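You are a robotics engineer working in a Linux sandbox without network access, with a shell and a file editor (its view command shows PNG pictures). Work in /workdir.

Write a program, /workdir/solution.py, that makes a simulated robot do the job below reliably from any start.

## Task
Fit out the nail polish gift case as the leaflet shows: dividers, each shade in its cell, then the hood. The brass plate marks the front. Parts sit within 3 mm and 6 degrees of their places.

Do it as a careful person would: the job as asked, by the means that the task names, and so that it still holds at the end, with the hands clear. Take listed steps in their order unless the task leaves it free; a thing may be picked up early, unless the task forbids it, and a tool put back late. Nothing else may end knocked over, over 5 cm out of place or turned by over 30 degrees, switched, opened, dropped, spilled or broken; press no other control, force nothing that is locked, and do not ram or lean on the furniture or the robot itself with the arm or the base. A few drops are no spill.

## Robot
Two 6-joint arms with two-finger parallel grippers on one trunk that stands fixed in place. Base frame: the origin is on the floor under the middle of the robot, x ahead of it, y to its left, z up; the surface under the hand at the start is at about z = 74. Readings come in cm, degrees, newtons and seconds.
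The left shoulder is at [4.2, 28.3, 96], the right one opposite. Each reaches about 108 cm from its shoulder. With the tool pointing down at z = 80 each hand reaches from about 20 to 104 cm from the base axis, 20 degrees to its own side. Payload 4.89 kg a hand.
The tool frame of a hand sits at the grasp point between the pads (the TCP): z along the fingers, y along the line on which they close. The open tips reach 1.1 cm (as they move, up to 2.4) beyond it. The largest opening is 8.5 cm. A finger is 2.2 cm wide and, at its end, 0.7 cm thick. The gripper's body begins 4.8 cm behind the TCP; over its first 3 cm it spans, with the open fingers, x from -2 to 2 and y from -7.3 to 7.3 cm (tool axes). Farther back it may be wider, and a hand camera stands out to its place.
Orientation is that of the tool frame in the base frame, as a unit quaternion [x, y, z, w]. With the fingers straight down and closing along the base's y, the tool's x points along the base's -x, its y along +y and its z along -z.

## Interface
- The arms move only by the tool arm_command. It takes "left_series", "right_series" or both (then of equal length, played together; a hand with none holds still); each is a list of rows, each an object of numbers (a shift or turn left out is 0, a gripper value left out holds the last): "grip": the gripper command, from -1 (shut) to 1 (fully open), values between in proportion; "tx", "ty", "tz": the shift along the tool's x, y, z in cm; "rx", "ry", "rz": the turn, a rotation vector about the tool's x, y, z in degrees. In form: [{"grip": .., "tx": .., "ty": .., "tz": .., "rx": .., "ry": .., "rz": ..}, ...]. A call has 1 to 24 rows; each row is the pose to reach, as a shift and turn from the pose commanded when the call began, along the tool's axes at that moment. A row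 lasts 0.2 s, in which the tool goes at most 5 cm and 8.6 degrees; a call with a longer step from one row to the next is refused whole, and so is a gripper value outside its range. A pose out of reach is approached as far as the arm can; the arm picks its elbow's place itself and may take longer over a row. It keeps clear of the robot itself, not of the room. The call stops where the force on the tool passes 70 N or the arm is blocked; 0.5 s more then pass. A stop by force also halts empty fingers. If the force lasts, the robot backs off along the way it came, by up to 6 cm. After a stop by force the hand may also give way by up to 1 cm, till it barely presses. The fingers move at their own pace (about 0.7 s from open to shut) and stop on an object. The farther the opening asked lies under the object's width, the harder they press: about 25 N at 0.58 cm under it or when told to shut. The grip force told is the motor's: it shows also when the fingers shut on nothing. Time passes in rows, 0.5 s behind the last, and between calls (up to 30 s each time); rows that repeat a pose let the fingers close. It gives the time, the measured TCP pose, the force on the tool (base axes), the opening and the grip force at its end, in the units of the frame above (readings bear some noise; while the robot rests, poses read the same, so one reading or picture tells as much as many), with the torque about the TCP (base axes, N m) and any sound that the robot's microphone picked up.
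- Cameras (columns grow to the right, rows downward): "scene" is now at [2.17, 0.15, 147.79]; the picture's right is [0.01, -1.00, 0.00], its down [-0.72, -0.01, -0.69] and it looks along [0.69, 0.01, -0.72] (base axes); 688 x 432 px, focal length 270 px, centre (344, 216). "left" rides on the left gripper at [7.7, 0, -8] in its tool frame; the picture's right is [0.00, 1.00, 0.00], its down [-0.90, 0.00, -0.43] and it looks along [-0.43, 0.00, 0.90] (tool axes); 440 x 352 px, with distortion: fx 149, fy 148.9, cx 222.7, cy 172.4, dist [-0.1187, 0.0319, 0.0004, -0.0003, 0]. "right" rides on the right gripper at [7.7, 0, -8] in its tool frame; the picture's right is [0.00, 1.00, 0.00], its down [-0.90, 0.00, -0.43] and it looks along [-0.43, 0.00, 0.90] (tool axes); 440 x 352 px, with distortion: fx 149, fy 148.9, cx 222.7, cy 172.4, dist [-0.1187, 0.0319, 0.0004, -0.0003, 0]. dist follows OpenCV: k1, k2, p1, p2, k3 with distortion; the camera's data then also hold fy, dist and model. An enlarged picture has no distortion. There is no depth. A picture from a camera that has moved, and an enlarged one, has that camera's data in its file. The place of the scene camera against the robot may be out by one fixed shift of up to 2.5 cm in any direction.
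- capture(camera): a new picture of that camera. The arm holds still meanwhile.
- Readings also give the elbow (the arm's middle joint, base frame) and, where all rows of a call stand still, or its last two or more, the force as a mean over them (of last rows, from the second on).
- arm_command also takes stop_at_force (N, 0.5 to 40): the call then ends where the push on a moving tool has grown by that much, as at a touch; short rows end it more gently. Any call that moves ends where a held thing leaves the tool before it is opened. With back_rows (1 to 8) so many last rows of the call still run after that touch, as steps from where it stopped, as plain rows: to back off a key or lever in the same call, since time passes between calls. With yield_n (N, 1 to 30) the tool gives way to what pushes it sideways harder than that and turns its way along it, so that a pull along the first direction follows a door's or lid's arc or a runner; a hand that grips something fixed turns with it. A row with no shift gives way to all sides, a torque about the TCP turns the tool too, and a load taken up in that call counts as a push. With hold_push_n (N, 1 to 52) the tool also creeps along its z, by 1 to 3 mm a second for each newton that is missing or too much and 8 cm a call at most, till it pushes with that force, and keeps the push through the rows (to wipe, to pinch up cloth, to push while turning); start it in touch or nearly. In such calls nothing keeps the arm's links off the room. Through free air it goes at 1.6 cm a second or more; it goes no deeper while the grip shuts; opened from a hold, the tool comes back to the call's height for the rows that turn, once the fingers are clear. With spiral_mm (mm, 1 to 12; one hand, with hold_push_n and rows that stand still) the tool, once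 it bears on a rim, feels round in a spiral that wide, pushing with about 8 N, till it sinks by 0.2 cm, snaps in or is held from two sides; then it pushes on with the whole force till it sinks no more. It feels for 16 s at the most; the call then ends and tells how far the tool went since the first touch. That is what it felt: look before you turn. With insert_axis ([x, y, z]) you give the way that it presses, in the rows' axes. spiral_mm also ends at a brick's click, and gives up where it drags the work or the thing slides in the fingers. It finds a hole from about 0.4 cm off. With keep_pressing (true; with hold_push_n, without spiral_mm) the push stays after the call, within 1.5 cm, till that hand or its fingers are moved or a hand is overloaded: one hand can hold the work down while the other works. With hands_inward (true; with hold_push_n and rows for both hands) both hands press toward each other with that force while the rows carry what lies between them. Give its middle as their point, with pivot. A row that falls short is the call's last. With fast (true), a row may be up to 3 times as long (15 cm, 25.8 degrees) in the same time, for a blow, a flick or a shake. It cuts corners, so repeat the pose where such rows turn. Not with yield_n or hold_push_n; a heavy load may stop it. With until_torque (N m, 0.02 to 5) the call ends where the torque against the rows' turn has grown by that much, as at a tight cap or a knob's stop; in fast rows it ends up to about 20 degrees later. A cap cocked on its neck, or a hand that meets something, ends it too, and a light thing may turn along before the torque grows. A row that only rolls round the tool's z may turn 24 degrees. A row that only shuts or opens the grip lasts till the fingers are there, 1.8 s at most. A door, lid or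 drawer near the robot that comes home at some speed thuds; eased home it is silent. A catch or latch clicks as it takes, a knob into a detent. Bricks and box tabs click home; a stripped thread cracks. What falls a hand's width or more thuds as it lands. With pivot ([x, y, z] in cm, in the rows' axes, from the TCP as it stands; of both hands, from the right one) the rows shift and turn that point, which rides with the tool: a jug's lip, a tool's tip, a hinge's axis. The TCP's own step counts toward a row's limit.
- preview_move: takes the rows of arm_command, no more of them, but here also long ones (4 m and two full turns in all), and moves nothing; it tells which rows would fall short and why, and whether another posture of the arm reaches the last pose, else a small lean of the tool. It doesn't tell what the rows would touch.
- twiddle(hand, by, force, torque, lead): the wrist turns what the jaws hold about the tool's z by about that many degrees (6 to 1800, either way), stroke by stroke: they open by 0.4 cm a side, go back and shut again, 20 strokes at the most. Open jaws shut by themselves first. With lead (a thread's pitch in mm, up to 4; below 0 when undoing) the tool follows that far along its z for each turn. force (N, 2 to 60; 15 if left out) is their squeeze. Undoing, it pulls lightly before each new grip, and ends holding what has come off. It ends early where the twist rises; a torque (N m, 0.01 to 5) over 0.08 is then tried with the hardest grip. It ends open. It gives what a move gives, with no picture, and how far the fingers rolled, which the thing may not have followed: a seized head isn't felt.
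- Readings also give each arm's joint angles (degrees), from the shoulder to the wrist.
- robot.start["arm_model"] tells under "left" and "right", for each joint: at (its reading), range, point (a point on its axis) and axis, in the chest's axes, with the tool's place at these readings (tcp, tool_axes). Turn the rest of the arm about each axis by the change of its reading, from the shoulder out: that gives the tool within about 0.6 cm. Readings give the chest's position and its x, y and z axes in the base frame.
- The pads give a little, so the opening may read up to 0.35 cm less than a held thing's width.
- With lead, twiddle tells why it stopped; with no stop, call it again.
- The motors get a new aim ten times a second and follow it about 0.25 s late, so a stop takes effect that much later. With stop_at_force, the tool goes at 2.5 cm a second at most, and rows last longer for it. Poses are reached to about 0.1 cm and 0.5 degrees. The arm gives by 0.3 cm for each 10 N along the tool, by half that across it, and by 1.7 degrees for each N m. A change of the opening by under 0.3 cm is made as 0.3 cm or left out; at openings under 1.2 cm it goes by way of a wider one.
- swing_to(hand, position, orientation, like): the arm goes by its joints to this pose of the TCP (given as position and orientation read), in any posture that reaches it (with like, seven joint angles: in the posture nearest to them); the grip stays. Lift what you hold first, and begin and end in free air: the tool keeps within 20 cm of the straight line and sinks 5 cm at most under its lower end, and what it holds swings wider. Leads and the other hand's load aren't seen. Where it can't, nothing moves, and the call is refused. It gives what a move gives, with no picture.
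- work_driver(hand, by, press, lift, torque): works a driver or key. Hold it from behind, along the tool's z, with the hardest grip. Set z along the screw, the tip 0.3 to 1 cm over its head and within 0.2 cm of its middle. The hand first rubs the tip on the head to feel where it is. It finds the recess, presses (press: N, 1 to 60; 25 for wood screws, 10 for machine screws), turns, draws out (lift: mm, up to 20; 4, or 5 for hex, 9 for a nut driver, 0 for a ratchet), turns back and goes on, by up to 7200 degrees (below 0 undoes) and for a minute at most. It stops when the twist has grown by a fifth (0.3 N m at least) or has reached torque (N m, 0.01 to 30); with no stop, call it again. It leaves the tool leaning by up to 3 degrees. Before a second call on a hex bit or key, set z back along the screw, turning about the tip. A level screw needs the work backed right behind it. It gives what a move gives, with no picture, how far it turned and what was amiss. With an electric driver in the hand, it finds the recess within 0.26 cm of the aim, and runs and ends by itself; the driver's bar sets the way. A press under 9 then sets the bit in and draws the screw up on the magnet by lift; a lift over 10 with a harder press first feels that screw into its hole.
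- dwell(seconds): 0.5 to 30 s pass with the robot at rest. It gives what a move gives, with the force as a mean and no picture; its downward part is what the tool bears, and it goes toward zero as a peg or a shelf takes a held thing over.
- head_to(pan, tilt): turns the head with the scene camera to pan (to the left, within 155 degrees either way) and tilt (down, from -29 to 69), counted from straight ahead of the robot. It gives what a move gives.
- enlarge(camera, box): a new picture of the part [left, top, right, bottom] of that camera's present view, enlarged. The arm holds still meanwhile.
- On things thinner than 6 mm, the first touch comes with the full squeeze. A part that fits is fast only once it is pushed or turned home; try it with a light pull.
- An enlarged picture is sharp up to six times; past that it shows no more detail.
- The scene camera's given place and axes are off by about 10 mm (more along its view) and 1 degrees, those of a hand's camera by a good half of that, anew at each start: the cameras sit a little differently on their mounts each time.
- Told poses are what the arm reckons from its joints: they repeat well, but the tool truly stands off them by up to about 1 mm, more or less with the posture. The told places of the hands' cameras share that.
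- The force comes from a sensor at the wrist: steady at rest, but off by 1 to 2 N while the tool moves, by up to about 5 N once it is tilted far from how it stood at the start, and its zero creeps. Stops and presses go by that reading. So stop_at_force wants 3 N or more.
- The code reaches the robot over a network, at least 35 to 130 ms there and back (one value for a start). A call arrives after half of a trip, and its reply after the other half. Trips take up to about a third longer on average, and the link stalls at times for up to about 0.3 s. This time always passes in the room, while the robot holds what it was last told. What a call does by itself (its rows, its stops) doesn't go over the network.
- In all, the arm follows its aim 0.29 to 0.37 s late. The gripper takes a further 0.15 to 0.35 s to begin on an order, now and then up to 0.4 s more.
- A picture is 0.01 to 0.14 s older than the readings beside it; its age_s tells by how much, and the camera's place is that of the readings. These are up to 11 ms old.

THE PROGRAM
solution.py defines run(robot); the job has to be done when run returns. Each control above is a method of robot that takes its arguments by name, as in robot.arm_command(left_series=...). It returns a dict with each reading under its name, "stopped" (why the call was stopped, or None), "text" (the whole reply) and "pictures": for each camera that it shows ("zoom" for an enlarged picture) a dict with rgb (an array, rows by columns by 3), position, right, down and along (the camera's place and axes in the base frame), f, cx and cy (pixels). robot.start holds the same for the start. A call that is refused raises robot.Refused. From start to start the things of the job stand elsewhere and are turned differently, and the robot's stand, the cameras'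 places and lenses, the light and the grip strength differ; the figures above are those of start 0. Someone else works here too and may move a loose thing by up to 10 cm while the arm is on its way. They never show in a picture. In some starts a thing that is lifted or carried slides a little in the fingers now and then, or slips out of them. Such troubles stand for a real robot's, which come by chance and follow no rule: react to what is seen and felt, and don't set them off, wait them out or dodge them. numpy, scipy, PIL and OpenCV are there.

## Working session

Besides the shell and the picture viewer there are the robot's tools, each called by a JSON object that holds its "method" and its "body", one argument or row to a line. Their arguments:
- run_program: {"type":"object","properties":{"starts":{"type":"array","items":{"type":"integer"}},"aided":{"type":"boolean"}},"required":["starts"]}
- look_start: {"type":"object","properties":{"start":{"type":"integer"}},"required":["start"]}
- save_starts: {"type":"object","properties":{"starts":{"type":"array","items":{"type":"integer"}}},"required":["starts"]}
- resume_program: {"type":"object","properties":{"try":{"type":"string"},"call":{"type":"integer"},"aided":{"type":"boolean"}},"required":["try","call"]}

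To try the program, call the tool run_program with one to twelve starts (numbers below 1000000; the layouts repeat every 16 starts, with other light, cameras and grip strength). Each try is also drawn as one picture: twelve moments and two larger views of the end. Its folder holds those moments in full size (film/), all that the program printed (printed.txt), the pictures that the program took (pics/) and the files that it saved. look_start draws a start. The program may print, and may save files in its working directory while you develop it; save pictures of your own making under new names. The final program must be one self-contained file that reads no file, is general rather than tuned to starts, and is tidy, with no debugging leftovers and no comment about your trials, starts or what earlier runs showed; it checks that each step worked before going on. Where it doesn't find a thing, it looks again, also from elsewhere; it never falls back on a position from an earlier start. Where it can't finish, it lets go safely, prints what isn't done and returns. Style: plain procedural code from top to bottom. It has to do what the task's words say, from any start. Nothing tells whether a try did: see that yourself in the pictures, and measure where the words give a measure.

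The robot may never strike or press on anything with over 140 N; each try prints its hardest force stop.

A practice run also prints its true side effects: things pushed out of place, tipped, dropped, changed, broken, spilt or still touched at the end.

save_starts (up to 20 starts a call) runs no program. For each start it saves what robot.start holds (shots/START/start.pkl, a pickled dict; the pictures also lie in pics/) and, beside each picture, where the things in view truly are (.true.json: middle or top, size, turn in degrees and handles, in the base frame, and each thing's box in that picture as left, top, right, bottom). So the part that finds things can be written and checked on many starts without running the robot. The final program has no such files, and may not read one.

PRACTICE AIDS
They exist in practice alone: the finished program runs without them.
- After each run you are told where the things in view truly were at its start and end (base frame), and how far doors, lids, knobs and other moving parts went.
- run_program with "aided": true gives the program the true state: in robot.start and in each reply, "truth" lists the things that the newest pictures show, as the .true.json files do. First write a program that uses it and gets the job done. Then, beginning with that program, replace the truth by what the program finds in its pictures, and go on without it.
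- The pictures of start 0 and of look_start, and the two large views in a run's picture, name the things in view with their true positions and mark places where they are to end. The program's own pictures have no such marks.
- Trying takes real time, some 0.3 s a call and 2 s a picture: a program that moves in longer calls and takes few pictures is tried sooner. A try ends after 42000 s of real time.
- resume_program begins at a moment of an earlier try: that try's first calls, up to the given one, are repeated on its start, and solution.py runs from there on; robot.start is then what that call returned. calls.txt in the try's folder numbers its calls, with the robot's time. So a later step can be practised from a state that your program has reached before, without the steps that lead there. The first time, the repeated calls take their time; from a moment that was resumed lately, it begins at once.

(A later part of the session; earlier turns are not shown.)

View /workdir/dev/m0.png

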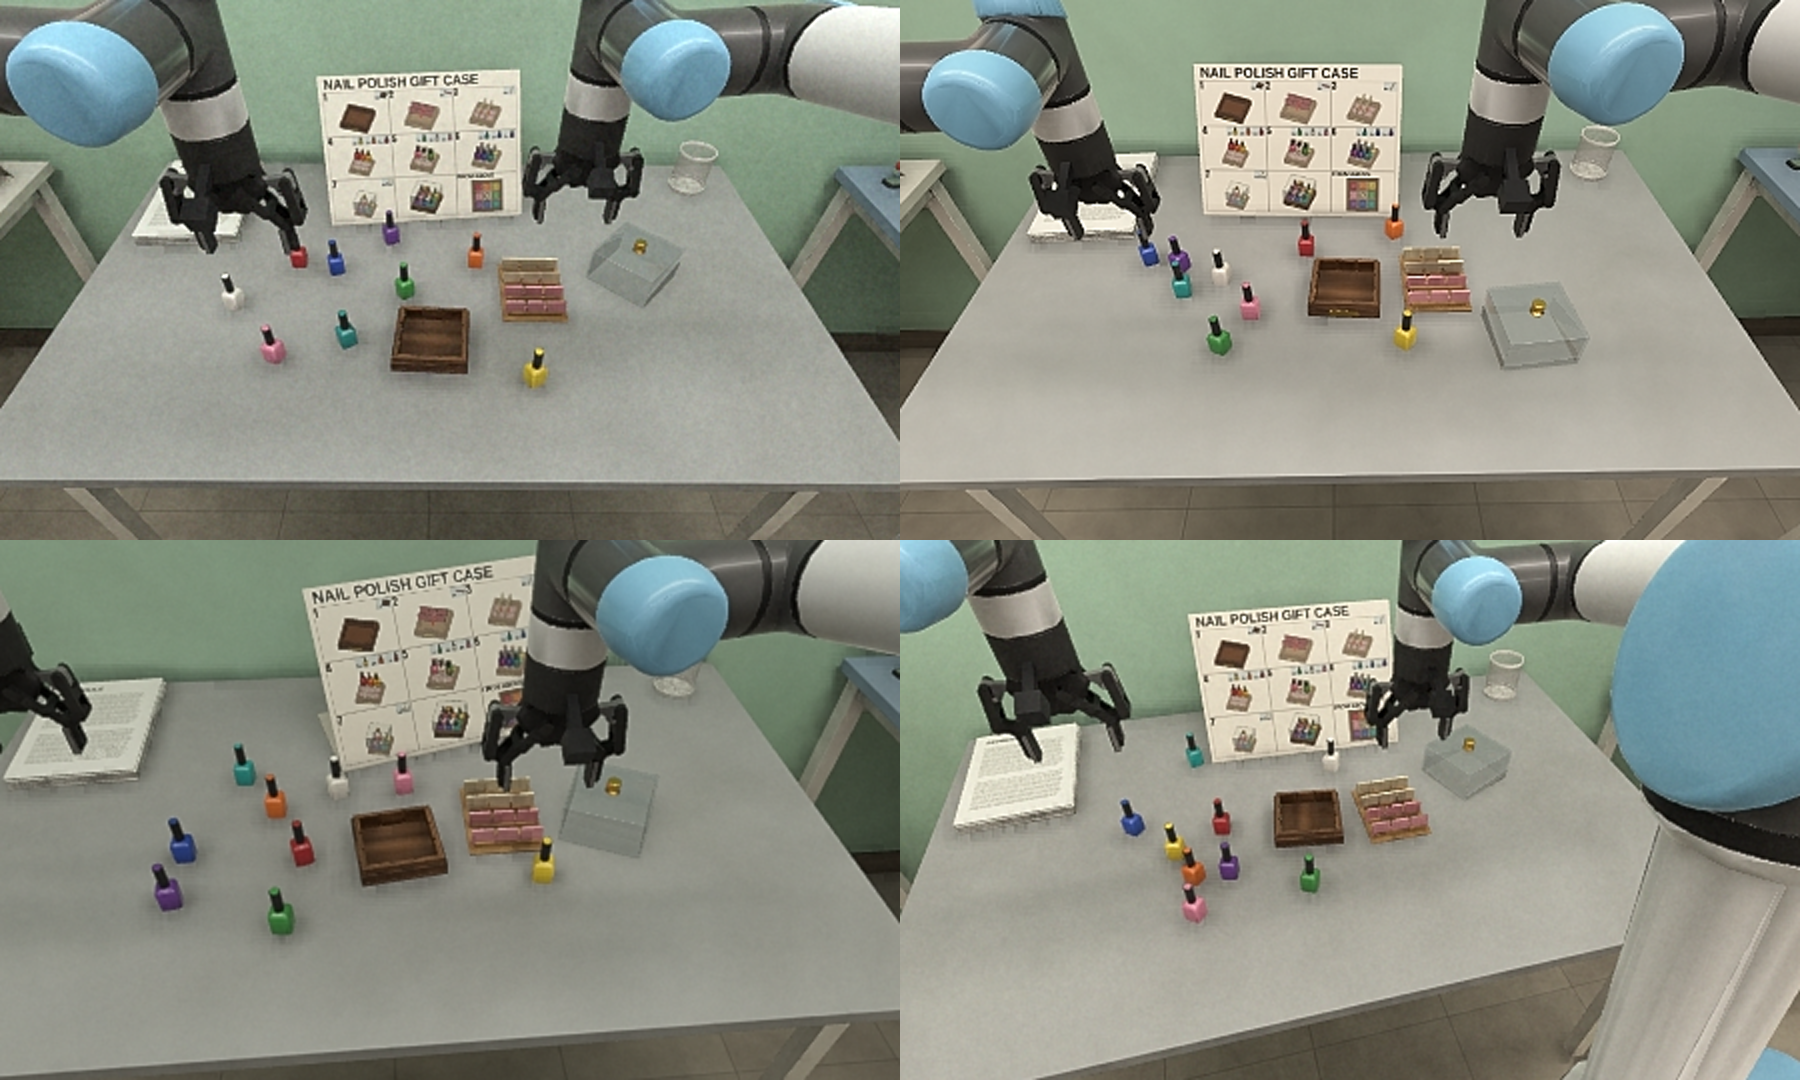

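View /workdir/dev/m1.png

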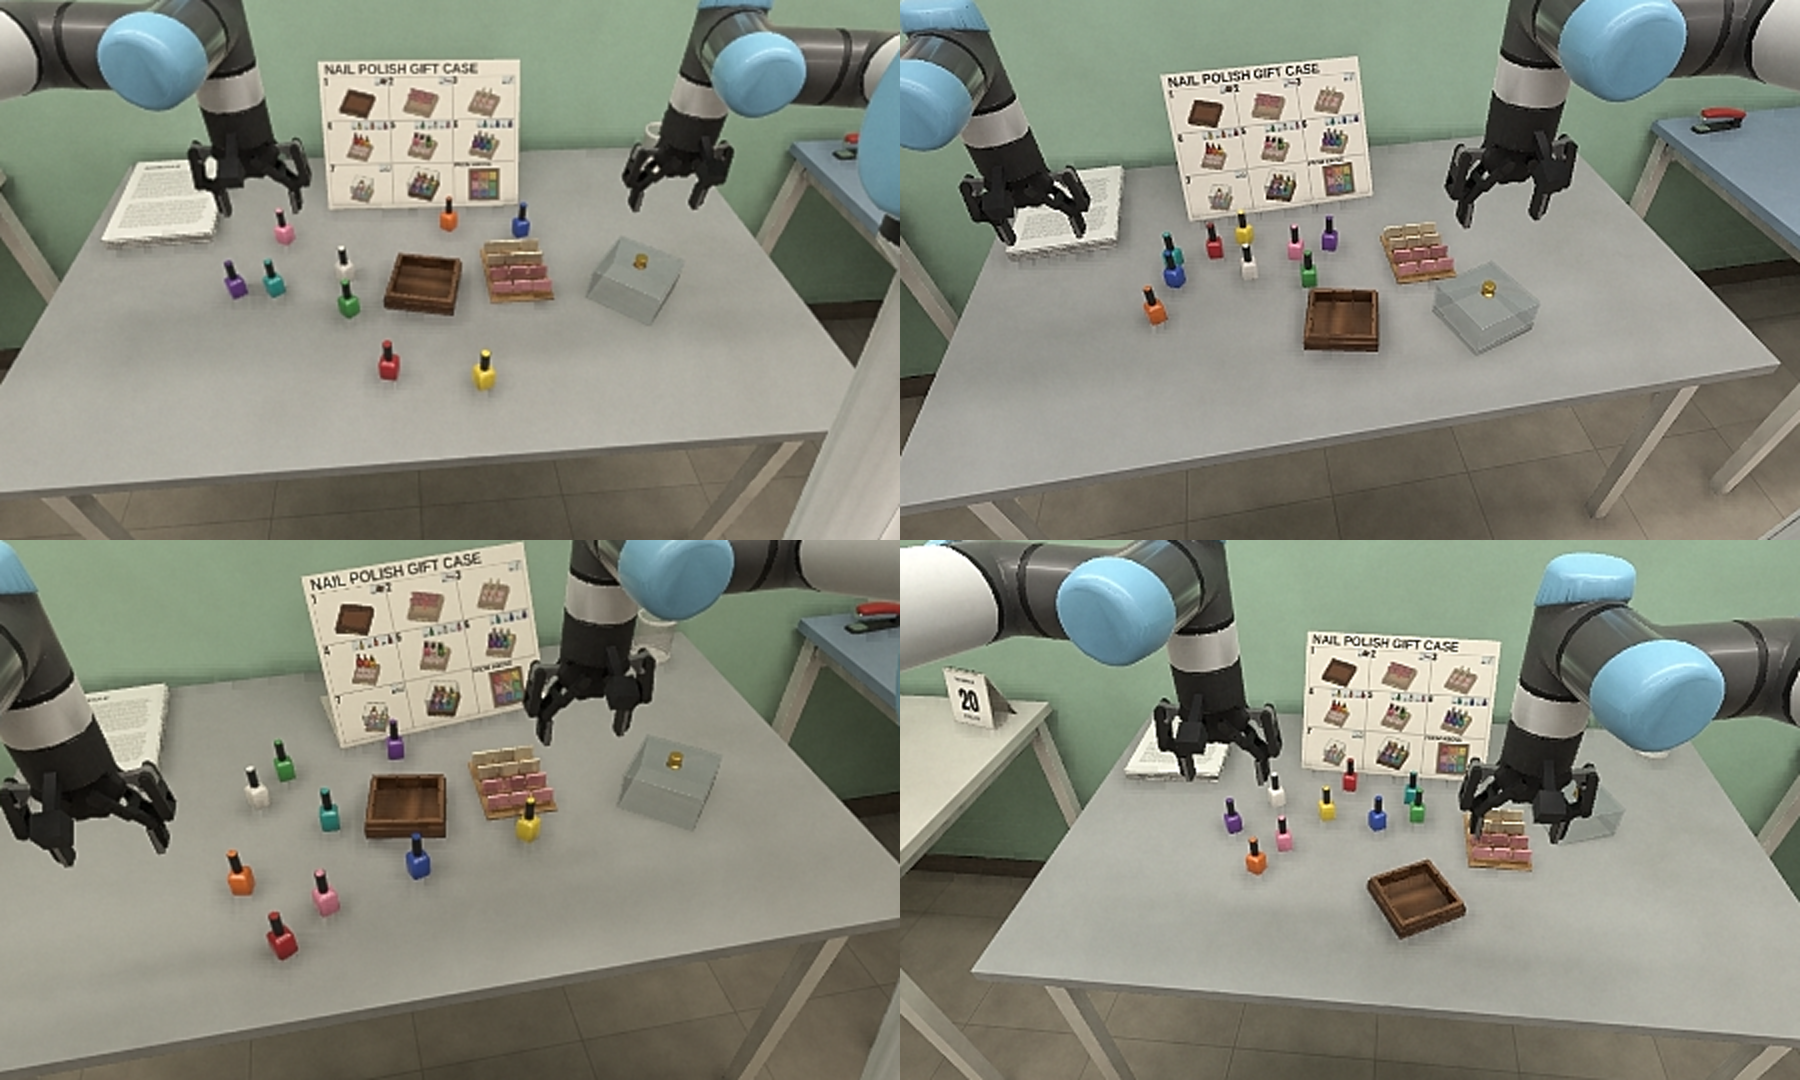

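View /workdir/dev/m2.png

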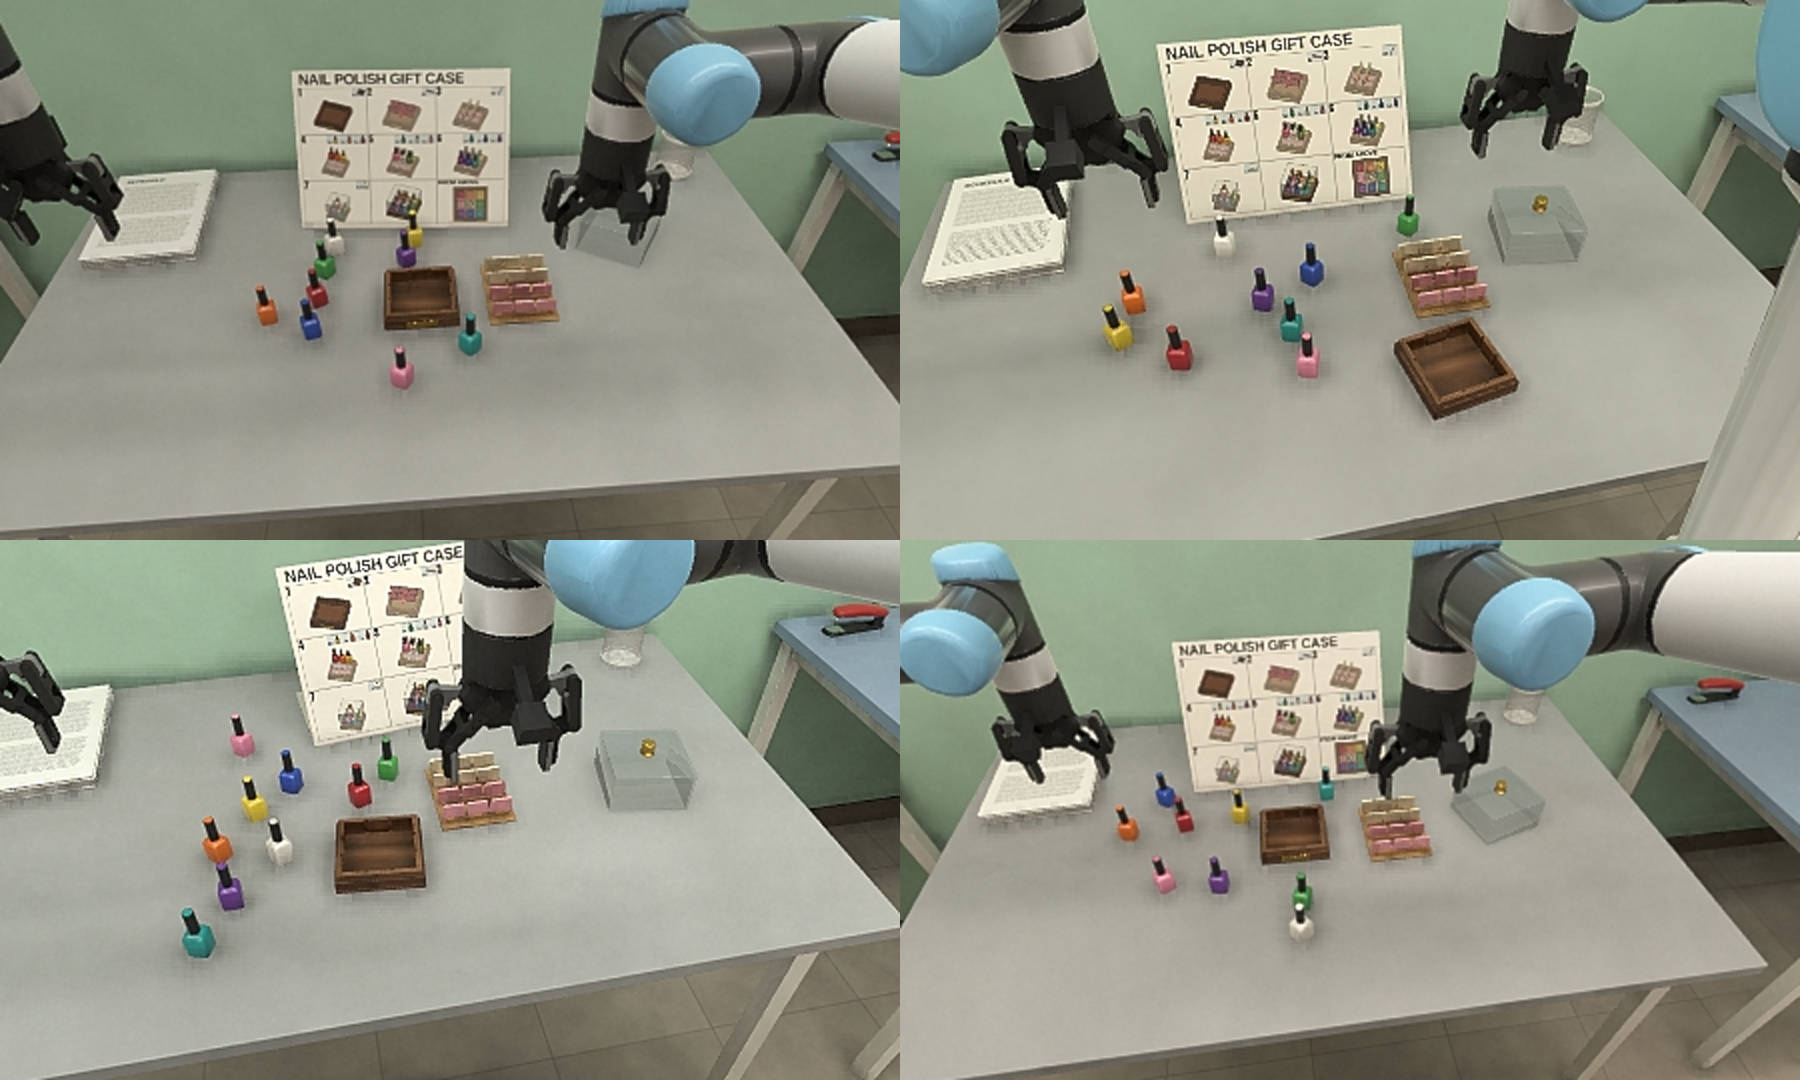

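View /workdir/dev/m3.png

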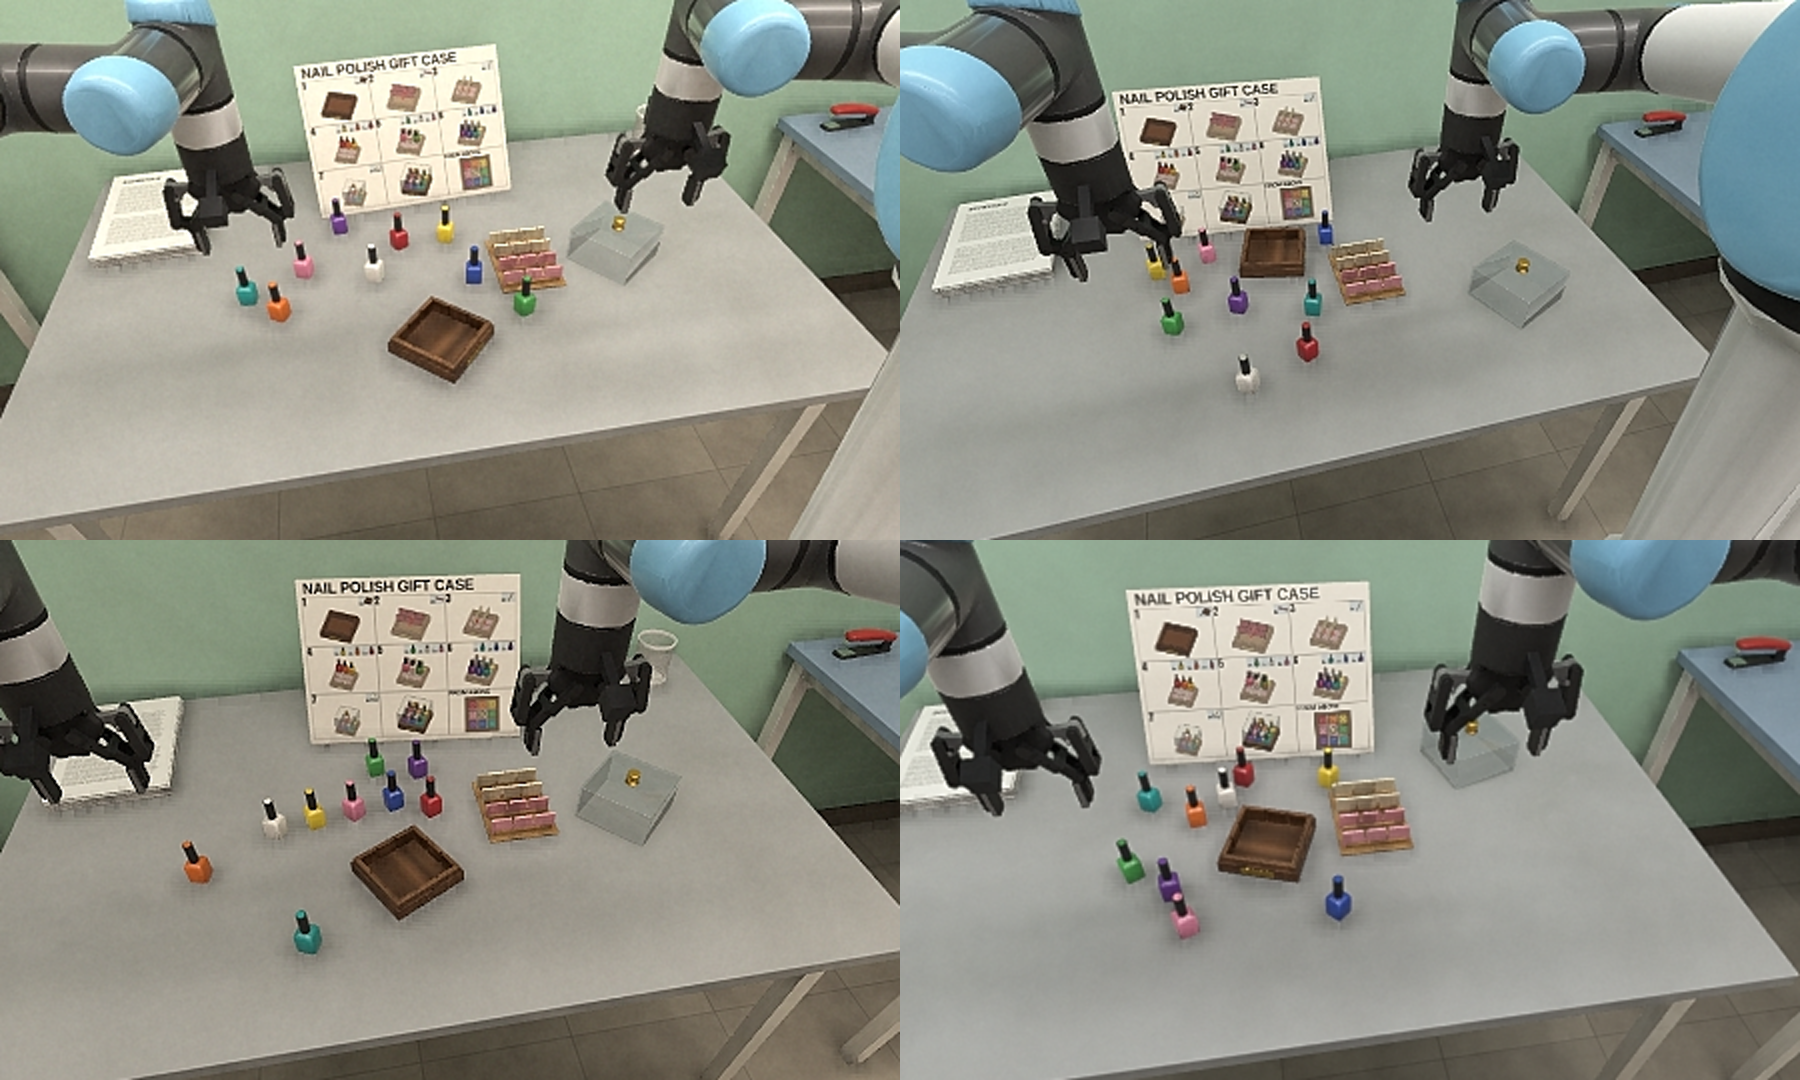

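```bash
cd /workdir; python3 -c "
import json
for s in range(16):
    t=json.load(open(f'shots/{s}/pics/000_scene.true.json'))['things']
    d=[x for x in t if 'divider' in x['name']]
    print(s,len(t),[(x['name'][:2],x['centre'][:2],x['yaw']) for x in d])
    print('    ',[(x['name'][:3],*x['centre'][:2]) for x in t if 'bottle' in x['name']])
"
```

```text
0 15 [('pi', [70.5, -17.0], -90.0), ('pi', [74.5, -17.0], -90.0), ('cr', [78.5, -17.0], -90.0), ('cr', [82.5, -17.0], -90.0)]
     [('red', 84.6, 29.0), ('ora', 84.8, -6.5), ('yel', 55.5, -15.3), ('pin', 60.2, 28.7), ('whi', 72.6, 38.8), ('gre', 76.0, 7.2), ('pur', 92.2, 11.1), ('blu', 82.5, 21.2), ('tea', 63.7, 16.8)]
1 15 [('pi', [70.5, -17.0], -90.0), ('pi', [74.5, -17.0], -90.0), ('cr', [78.5, -17.0], -90.0), ('cr', [82.5, -17.0], -90.0)]
     [('red', 85.8, 7.5), ('ora', 91.1, -10.4), ('yel', 61.7, -10.2), ('pin', 68.9, 16.8), ('whi', 77.9, 23.3), ('gre', 61.1, 21.2), ('pur', 81.7, 32.0), ('blu', 83.8, 38.4), ('tea', 74.7, 30.1)]
2 15 [('pi', [75.5, -17.0], -90.0), ('pi', [79.5, -17.0], -90.0), ('cr', [83.5, -17.0], -90.0), ('cr', [87.5, -17.0], -90.0)]
     [('red', 74.8, 14.2), ('ora', 85.9, 19.1), ('yel', 68.5, -21.3), ('pin', 90.3, -1.5), ('whi', 89.9, 9.3), ('gre', 61.9, 16.1), ('pur', 67.5, 32.3), ('blu', 76.7, 32.0), ('tea', 94.5, 25.2)]
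3 15 [('pi', [70.5, -32.0], -90.0), ('pi', [74.5, -32.0], -90.0), ('cr', [78.5, -32.0], -90.0), ('cr', [82.5, -32.0], -90.0)]
     [('red', 79.3, 0.8), ('ora', 67.9, 6.7), ('yel', 74.7, 9.5), ('pin', 59.8, 7.0), ('whi', 93.3, -23.8), ('gre', 61.4, -12.8), ('pur', 67.6, 0.5), ('blu', 83.2, 17.2), ('tea', 102.1, 4.6)]
4 15 [('pi', [75.5, -22.0], -90.0), ('pi', [79.5, -22.0], -90.0), ('cr', [83.5, -22.0], -90.0), ('cr', [87.5, -22.0], -90.0)]
     [('red', 58.7, 2.9), ('ora', 97.5, -10.3), ('yel', 55.6, -12.1), ('pin', 95.4, 23.8), ('whi', 82.7, 10.9), ('gre', 73.5, 9.9), ('pur', 80.1, 30.8), ('blu', 94.1, -25.1), ('tea', 80.0, 23.9)]
5 15 [('pi', [80.5, -32.0], -90.0), ('pi', [84.5, -32.0], -90.0), ('cr', [88.5, -32.0], -90.0), ('cr', [92.5, -32.0], -90.0)]
     [('red', 94.7, 8.5), ('ora', 77.9, 19.4), ('yel', 98.1, 2.3), ('pin', 91.1, -7.7), ('whi', 86.9, 2.0), ('gre', 82.5, -9.2), ('pur', 92.9, -14.9), ('blu', 87.2, 16.3), ('tea', 93.1, 16.8)]
6 15 [('pi', [80.5, -27.0], -90.0), ('pi', [84.5, -27.0], -90.0), ('cr', [88.5, -27.0], -90.0), ('cr', [92.5, -27.0], -90.0)]
     [('red', 58.8, 12.0), ('ora', 71.5, 17.9), ('yel', 74.0, -26.5), ('pin', 65.2, 5.8), ('whi', 90.9, 15.9), ('gre', 97.4, 11.3), ('pur', 99.6, -8.6), ('blu', 69.6, -8.3), ('tea', 82.7, 4.2)]
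7 15 [('pi', [80.5, -22.0], -90.0), ('pi', [84.5, -22.0], -90.0), ('cr', [88.5, -22.0], -90.0), ('cr', [92.5, -22.0], -90.0)]
     [('red', 101.8, 8.7), ('ora', 74.5, 24.1), ('yel', 91.2, 12.7), ('pin', 81.2, 20.0), ('whi', 94.9, 24.0), ('gre', 92.2, -6.0), ('pur', 85.5, 31.2), ('blu', 89.1, 2.0), ('tea', 98.3, -4.9)]
8 15 [('pi', [75.5, -17.0], -90.0), ('pi', [79.5, -17.0], -90.0), ('cr', [83.5, -17.0], -90.0), ('cr', [87.5, -17.0], -90.0)]
     [('red', 82.0, 18.8), ('ora', 78.4, 27.0), ('yel', 97.6, 1.2), ('pin', 62.7, 4.1), ('whi', 96.7, 16.7), ('gre', 89.7, 18.1), ('pur', 91.4, 2.9), ('blu', 74.4, 19.2), ('tea', 68.7, -7.1)]
9 15 [('pi', [65.5, -32.0], -90.0), ('pi', [69.5, -32.0], -90.0), ('cr', [73.5, -32.0], -90.0), ('cr', [77.5, -32.0], -90.0)]
     [('red', 62.2, 9.8), ('ora', 75.1, 16.7), ('yel', 68.1, 18.6), ('pin', 57.2, -8.0), ('whi', 85.8, 1.9), ('gre', 84.9, -30.2), ('pur', 71.5, -3.1), ('blu', 75.7, -11.5), ('tea', 64.3, -6.7)]
10 15 [('pi', [80.5, -22.0], -90.0), ('pi', [84.5, -22.0], -90.0), ('cr', [88.5, -22.0], -90.0), ('cr', [92.5, -22.0], -90.0)]
     [('red', 88.4, -4.2), ('ora', 80.0, 17.8), ('yel', 88.4, 12.4), ('pin', 106.3, 14.6), ('whi', 77.8, 8.7), ('gre', 94.3, -9.7), ('pur', 70.2, 15.6), ('blu', 94.2, 6.5), ('tea', 62.7, 19.6)]
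11 15 [('pi', [70.5, -22.0], -90.0), ('pi', [74.5, -22.0], -90.0), ('cr', [78.5, -22.0], -90.0), ('cr', [82.5, -22.0], -90.0)]
     [('red', 83.5, 19.1), ('ora', 82.5, 29.8), ('yel', 84.3, 8.0), ('pin', 68.1, 21.6), ('whi', 54.2, -1.7), ('gre', 60.6, -2.5), ('pur', 66.4, 11.9), ('blu', 91.9, 23.4), ('tea', 89.2, -10.0)]
12 15 [('pi', [80.5, -32.0], -90.0), ('pi', [84.5, -32.0], -90.0), ('cr', [88.5, -32.0], -90.0), ('cr', [92.5, -32.0], -90.0)]
     [('red', 96.4, -9.1), ('ora', 80.2, 13.8), ('yel', 96.9, -18.5), ('pin', 91.0, 9.5), ('whi', 87.5, -3.4), ('gre', 73.9, -28.5), ('pur', 103.6, 2.4), ('blu', 83.6, -21.5), ('tea', 85.3, 19.5)]
13 15 [('pi', [75.5, -27.0], -90.0), ('pi', [79.5, -27.0], -90.0), ('cr', [83.5, -27.0], -90.0), ('cr', [87.5, -27.0], -90.0)]
     [('red', 63.5, -11.6), ('ora', 86.2, 9.0), ('yel', 91.6, 13.5), ('pin', 94.4, 3.3), ('whi', 59.2, -0.8), ('gre', 75.4, 10.7), ('pur', 77.9, -1.3), ('blu', 94.3, -21.7), ('tea', 73.9, -14.8)]
14 15 [('pi', [70.5, -27.0], -90.0), ('pi', [74.5, -27.0], -90.0), ('cr', [78.5, -27.0], -90.0), ('cr', [82.5, -27.0], -90.0)]
     [('red', 78.3, -12.4), ('ora', 69.8, 26.2), ('yel', 78.8, 7.8), ('pin', 79.8, 1.0), ('whi', 77.6, 14.5), ('gre', 91.0, -3.7), ('pur', 89.1, -11.5), ('blu', 81.1, -6.0), ('tea', 53.4, 9.4)]
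15 15 [('pi', [70.5, -17.0], -90.0), ('pi', [74.5, -17.0], -90.0), ('cr', [78.5, -17.0], -90.0), ('cr', [82.5, -17.0], -90.0)]
     [('red', 89.6, 3.6), ('ora', 80.3, 11.8), ('yel', 87.0, -11.4), ('pin', 57.7, 13.0), ('whi', 84.4, 6.7), ('gre', 69.5, 21.6), ('pur', 64.8, 15.4), ('blu', 57.7, -9.0), ('tea', 85.3, 19.8)]
```

```bash
cd /workdir; cat > dev/lib0.py <<'EOF'
import numpy as np, cv2, pickle, time
from scipy.spatial.transform import Rotation as Rot
LOG=[]
ST={}
def pose(r,h):
    return np.array(r[h+'_position'],float), Rot.from_quat(r[h+'_orientation']).as_matrix()
def down(yaw,tilt=0):
    # yaw 0: tool x along -X
    R0=np.diag([-1.,1,-1])
    return Rot.from_euler('z',yaw,degrees=True).as_matrix()@R0@Rot.from_euler('y',tilt,degrees=True).as_matrix()
def move(robot,h,p,R,grip=None,step=4.0,rot=8.0,**kw):
    for _ in range(6):
        p0,R0=pose(ST['r'],h)
        d=R0.T@(np.array(p,float)-p0); w=Rot.from_matrix(R0.T@R).as_rotvec(degrees=True)
        n=max(1,int(np.ceil(max(np.linalg.norm(d)/step,np.linalg.norm(w)/rot))))
        rows=[]
        for i in range(1,min(n,24)+1):
            a=i/n
            row=dict(tx=d[0]*a,ty=d[1]*a,tz=d[2]*a,rx=w[0]*a,ry=w[1]*a,rz=w[2]*a)
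            if grip is not None: row['grip']=grip
            rows.append({k:float(v) for k,v in row.items()})
        r=robot.arm_command(**{h+'_series':rows},**kw); ST['r']=r
        if r['stopped']: print('stopped',r['stopped'])
        if n<=24 or r['stopped']: break
    return r
def proj(c,P):
    d=np.array(P,float)-c['position']
    z=d@c['along']
    return np.array([c['cx']+c['f']*(d@c['right'])/z, c['cy']+c['f']*(d@c['down'])/z])
def zoom(robot,cam,box,tag=''):
    r=robot.enlarge(camera=cam,box=[int(b) for b in box]); LOG.append((tag,r)); return r
EOF
cat dev/lib0.py > solution.py; cat >> solution.py <<'EOF'
def run(robot):
    ST['r']=robot.start
    T={t['name']:t for t in robot.start['truth']['things']} if isinstance(robot.start['truth'],dict) else {t['name']:t for t in robot.start['truth']}
    print(robot.start['truth'])
    r=zoom(robot,'scene',[270,85,390,175]); print(r['text']); print({k:(v if k!='rgb' else v.shape) for k,v in r['pictures']['zoom'].items()}, r.keys())
    r=zoom(robot,'scene',[280,135,330,175])
    r=zoom(robot,'scene',[330,135,390,175])
    r=zoom(robot,'scene',[300,200,370,255])
    r=zoom(robot,'scene',[360,180,420,230])
    r=zoom(robot,'scene',[405,165,470,220])
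    c=T['gift case']['centre']
    r=move(robot,'left',[51,40,105],down(0)); print(r['text']); print(r['pictures'].keys())
    r=move(robot,'right',[c[0]+0,c[1],90],down(0)); print(r['text'])
    r=robot.capture(camera='right'); LOG.append(('',r)); print(r['text'])
    r=zoom(robot,'right',[120,40,320,200]); print(r['text']);print({k:(v if k!='rgb' else v.shape) for k,v in r['pictures']['zoom'].items()}, r.keys())
    r=move(robot,'right',[76,-17,90],down(0))
    r=robot.capture(camera='right'); LOG.append(('',r))
    r=zoom(robot,'right',[120,40,320,200])
    r=move(robot,'right',[81,-37,95],down(0))
    r=robot.capture(camera='right'); LOG.append(('',r))
    r=zoom(robot,'right',[120,40,320,200])
    pickle.dump(LOG,open('log.pkl','wb'))
EOF
```

```text
(no output)
```

{"method": "run_program", "body": {
  "starts": [0],
  "aided": true
}}

```text
start 0: the program ran to its end; ended at 8 s after 16 calls; force stops 0; side effects: none; picture: runs/002_start0/film.png
truly, at the start (base frame, cm): gift case middle [63.4, 1.9, 75.6], turned 87.0 degrees; pink divider middle [70.5, -17.0, 76.1], turned -90.0 degrees; pink divider middle [74.5, -17.0, 76.1], turned -90.0 degrees; cream divider middle [78.5, -17.0, 76.1], turned -90.0 degrees; cream divider middle [82.5, -17.0, 76.1], turned -90.0 degrees; red polish bottle middle [84.6, 29.0, 77.7], turned 91.0 degrees; orange polish bottle middle [84.8, -6.5, 77.7], turned 173.0 degrees; yellow polish bottle middle [55.5, -15.3, 77.7], turned -153.0 degrees; pink polish bottle middle [60.2, 28.7, 77.7], turned -23.0 degrees; white polish bottle middle [72.6, 38.8, 77.7], turned -17.0 degrees; green polish bottle middle [76.0, 7.2, 77.7], turned 124.0 degrees; purple polish bottle middle [92.2, 11.1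, 77.7], turned -153.0 degrees; blue polish bottle middle [82.5, 21.2, 77.7], turned 107.0 degrees; teal polish bottle middle [63.7, 16.8, 77.7], turned 32.0 degrees; clear hood middle [81.4, -37.3, 78.4], turned -133.0 degrees
truly, at the end (base frame, cm): gift case middle [63.4, 1.9, 75.6], turned 87.0 degrees; pink divider middle [70.5, -17.0, 76.1], turned -90.0 degrees; pink divider middle [74.5, -17.0, 76.1], turned -90.0 degrees; cream divider middle [78.5, -17.0, 76.1], turned -90.0 degrees; cream divider middle [82.5, -17.0, 76.1], turned -90.0 degrees; red polish bottle middle [84.6, 29.0, 77.7], turned 91.0 degrees; orange polish bottle middle [84.8, -6.5, 77.7], turned 173.0 degrees; yellow polish bottle middle [55.5, -15.3, 77.7], turned -153.0 degrees; pink polish bottle middle [60.2, 28.7, 77.7], turned -23.0 degrees; white polish bottle middle [72.6, 38.8, 77.7], turned -17.0 degrees; green polish bottle middle [76.0, 7.2, 77.7], turned 124.0 degrees; purple polish bottle middle [92.2, 11.1, 77.7], turned -153.0 degrees; blue polish bottle middle [82.5, 21.2, 77.7], turned 107.0 degrees; teal polish bottle middle [63.7, 16.8, 77.7], turned 32.0 degrees; clear hood middle [81.4, -37.3, 78.4], turned -133.0 degrees; pen pot middle [113.5, -58.0, 78.9], turned -78.0 degrees
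 -133.0, 'tilt': 0, 'foot_top_z': [74.0, 82.8]}]
4.80 times; it has an f, cx and cy of its own
{'position': array([  2.17,   0.15, 147.79]), 'right': array([ 0.0142, -0.9999,  0.    ]), 'down': array([-0.7247, -0.0103, -0.689 ]), 'along': array([ 0.6889,  0.0098, -0.7248]), 'f': 1297.6, 'cx': 411.2, 'cy': 628.8, 'age_s': 0.034, 'rgb': (432, 688, 3)} dict_keys(['stopped', 'text', '4.80 times; it has an f, cx and cy of its own', 'truth', 'pictures'])
time_s: 2.0
left_position: [50.97, 39.98, 105.0]
left_orientation: [-0.002, 1.0, -0.002, 0.002]
left_wrist_force: [-0.5, 0.2, 0.3]
left_wrist_torque: [-0.04, -0.07, 0.0]
left_width: 8.53
left_gripper_force: 0.1
left_joint angles: [-14.9, -7.1, 0.0, 110.4, 103.4, 89.7, -14.7]
left_elbow: [1.1, 39.98, 138.19]
right_position: [61.44, -17.84, 103.36]
right_orientation: [0.0, 1.0, 0.0, 0.0]
right_wrist_force: [0.0, 0.1, -0.1]
right_wrist_torque: [-0.01, 0.0, 0.0]
right_width: 8.53
right_gripper_force: 0.1
right_joint angles: [10.8, 14.9, 0.0, 89.1, 104.0, 90.0, 10.8]
right_elbow: [16.59, -39.31, 137.1]
left joints allow a turn about the tool's z of: [160.0, -190.0]
chest position: [-0.01, -0.01, 95.98]
chest axes: [[1.0, 0.0001, 0.0], [-0.0001, 1.0, 0.0], [0.0, 0.0, 1.0]]
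head pan, tilt: [0.8, 46.5]
dict_keys([])
time_s: 3.9
left_position: [50.94, 40.0, 105.02]
left_orientation: [-0.002, 1.0, 0.0, 0.002]
left_wrist_force: [-0.5, 0.1, -0.6]
left_wrist_torque: [-0.04, -0.08, -0.01]
left_width: 8.53
left_gripper_force: 0.1
left_joint angles: [-14.8, -7.1, 0.0, 110.4, 103.4, 89.9, -14.6]
left_elbow: [1.1, 39.98, 138.19]
right_position: [63.42, 1.98, 89.99]
right_orientation: [0.0, 1.0, -0.001, 0.0]
right_wrist_force: [0.2, -0.6, -0.3]
right_wrist_torque: [0.09, 0.02, 0.01]
right_width: 8.53
right_gripper_force: 0.2
right_joint angles: [26.8, 36.5, 0.0, 77.5, 113.9, 90.1, 26.8]
right_elbow: [28.3, -29.98, 130.1]
right joints allow a turn about the tool's z of: [140.0, -200.0]
chest position: [-0.01, 0.0, 95.98]
chest axes: [[1.0, 0.0001, 0.0], [-0.0001, 1.0, -0.0001], [0.0, 0.0001, 1.0]]
head pan, tilt: [0.8, 46.5]
taken
1.96 times; it has an f, cx and cy of its own
{'position': array([55.85,  2.05, 97.92]), 'right': array([ 5.0e-04,  1.0e+00, -2.1e-03]), 'down': array([9.021e-01, 5.000e-04, 4.315e-01]), 'along': array([ 0.4315, -0.0021, -0.9021]), 'f': 292.4, 'cx': 225.7, 'cy': 292.5, 'age_s': 0.03, 'rgb': (351, 440, 3)} dict_keys(['stopped', 'text', '1.96 times; it has an f, cx and cy of its own', 'truth', 'pictures'])
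```

```bash
cd /workdir; ls -R runs/002_start0 | head -70; cat runs/002_start0/calls.txt; head -c 1500 runs/002_start0/printed.txt
```

```text
runs/002_start0:
calls.txt
film
film.png
log.pkl
pics
printed.txt
solution.py

runs/002_start0/film:
00_0s.png
01_0s.png
02_0s.png
03_6s.png
04_6s.png
05_6s.png
06_6s.png
07_6s.png
08_6s.png
09_8s.png
10_8s.png
11_8s.png

runs/002_start0/pics:
000_left.json
000_left.png
000_right.json
000_right.png
000_scene.json
000_scene.png
001_zoom.json
001_zoom.png
002_zoom.json
002_zoom.png
003_zoom.json
003_zoom.png
004_zoom.json
004_zoom.png
005_zoom.json
005_zoom.png
006_zoom.json
006_zoom.png
009_right.json
009_right.png
010_zoom.json
010_zoom.png
013_right.json
013_right.png
014_zoom.json
014_zoom.png
016_right.json
016_right.png
017_zoom.json
017_zoom.png
1 0.1 s enlarge
2 0.1 s enlarge
3 0.1 s enlarge
4 0.2 s enlarge
5 0.2 s enlarge
6 0.3 s enlarge
7 2.0 s arm_command
8 3.9 s arm_command
9 3.9 s capture
10 4.0 s enlarge
11 5.9 s arm_command
12 5.9 s capture
13 6.0 s enlarge
14 7.9 s arm_command
15 7.9 s capture
16 7.9 s enlarge
[{'name': 'gift case', 'centre': [63.4, 1.9, 75.6], 'size': [12.9, 12.9, 3.2], 'yaw': 87.0, 'tilt': 0, 'foot_top_z': [74.0, 77.2]}, {'name': 'pink divider', 'centre': [70.5, -17.0, 76.1], 'size': [11.0, 0.4, 3.0], 'yaw': -90.0, 'tilt': 0, 'foot_top_z': [74.6, 77.6]}, {'name': 'pink divider', 'centre': [74.5, -17.0, 76.1], 'size': [11.0, 0.4, 3.0], 'yaw': -90.0, 'tilt': 0, 'foot_top_z': [74.6, 77.6]}, {'name': 'cream divider', 'centre': [78.5, -17.0, 76.1], 'size': [11.0, 0.4, 3.0], 'yaw': -90.0, 'tilt': 0, 'foot_top_z': [74.6, 77.6]}, {'name': 'cream divider', 'centre': [82.5, -17.0, 76.1], 'size': [11.0, 0.4, 3.0], 'yaw': -90.0, 'tilt': 0, 'foot_top_z': [74.6, 77.6]}, {'name': 'red polish bottle', 'centre':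 [84.6, 29.0, 77.7], 'size': [3.0, 3.0, 7.5], 'yaw': 91.0, 'tilt': 0, 'foot_top_z': [74.0, 81.5]}, {'name': 'orange polish bottle', 'centre': [84.8, -6.5, 77.7], 'size': [3.0, 3.0, 7.5], 'yaw': 173.0, 'tilt': 0, 'foot_top_z': [74.0, 81.5]}, {'name': 'yellow polish bottle', 'centre': [55.5, -15.3, 77.7], 'size': [3.0, 3.0, 7.5], 'yaw': -153.0, 'tilt': 0, 'foot_top_z': [74.0, 81.5]}, {'name': 'pink polish bottle', 'centre': [60.2, 28.7, 77.7], 'size': [3.0, 3.0, 7.5], 'yaw': -23.0, 'tilt': 0, 'foot_top_z': [74.0, 81.5]}, {'name': 'white polish bottle', 'centre': [72.6, 38.8, 77.7], 'size': [3.0, 3.0, 7.5], 'yaw': -17.0, 'tilt': 0, 'foot_top_z': [74.0, 81.5]}, {'name': 'green polish bottle', 'centre': [76.0, 7.2, 77.7], 'size': [3.0, 3.0, 7.5], 'yaw': 124.0, 'tilt': 0, 'foot_
```

```bash
cd /workdir; cat > dev/mont.py <<'EOF'
import sys,cv2,numpy as np
def mont(ims,cols,scale=1.0):
    ims=[cv2.resize(i,None,fx=scale,fy=scale,interpolation=cv2.INTER_CUBIC if scale>1 else cv2.INTER_AREA) if scale!=1 else i for i in ims]
    h=max(i.shape[0] for i in ims); w=max(i.shape[1] for i in ims)
    rows=(len(ims)+cols-1)//cols
    o=np.zeros((rows*h,cols*w,3),np.uint8)
    for k,i in enumerate(ims): o[k//cols*h:k//cols*h+i.shape[0],k%cols*w:k%cols*w+i.shape[1]]=i
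    return o
if __name__=='__main__':
    out,cols,scale=sys.argv[1],int(sys.argv[2]),float(sys.argv[3])
    cv2.imwrite(out,mont([cv2.imread(f) for f in sys.argv[4:]],cols,scale))
EOF
P=runs/002_start0/pics; python3 dev/mont.py dev/a.png 1 2.3 $P/001_zoom.png;  python3 dev/mont.py dev/b.png 2 1.3 $P/00[3-6]_zoom.png; python3 dev/mont.py dev/c.png 3 1.4 $P/009_right.png $P/013_right.png $P/016_right.png $P/010_zoom.png $P/014_zoom.png $P/017_zoom.png
```

```text
(no output)
```

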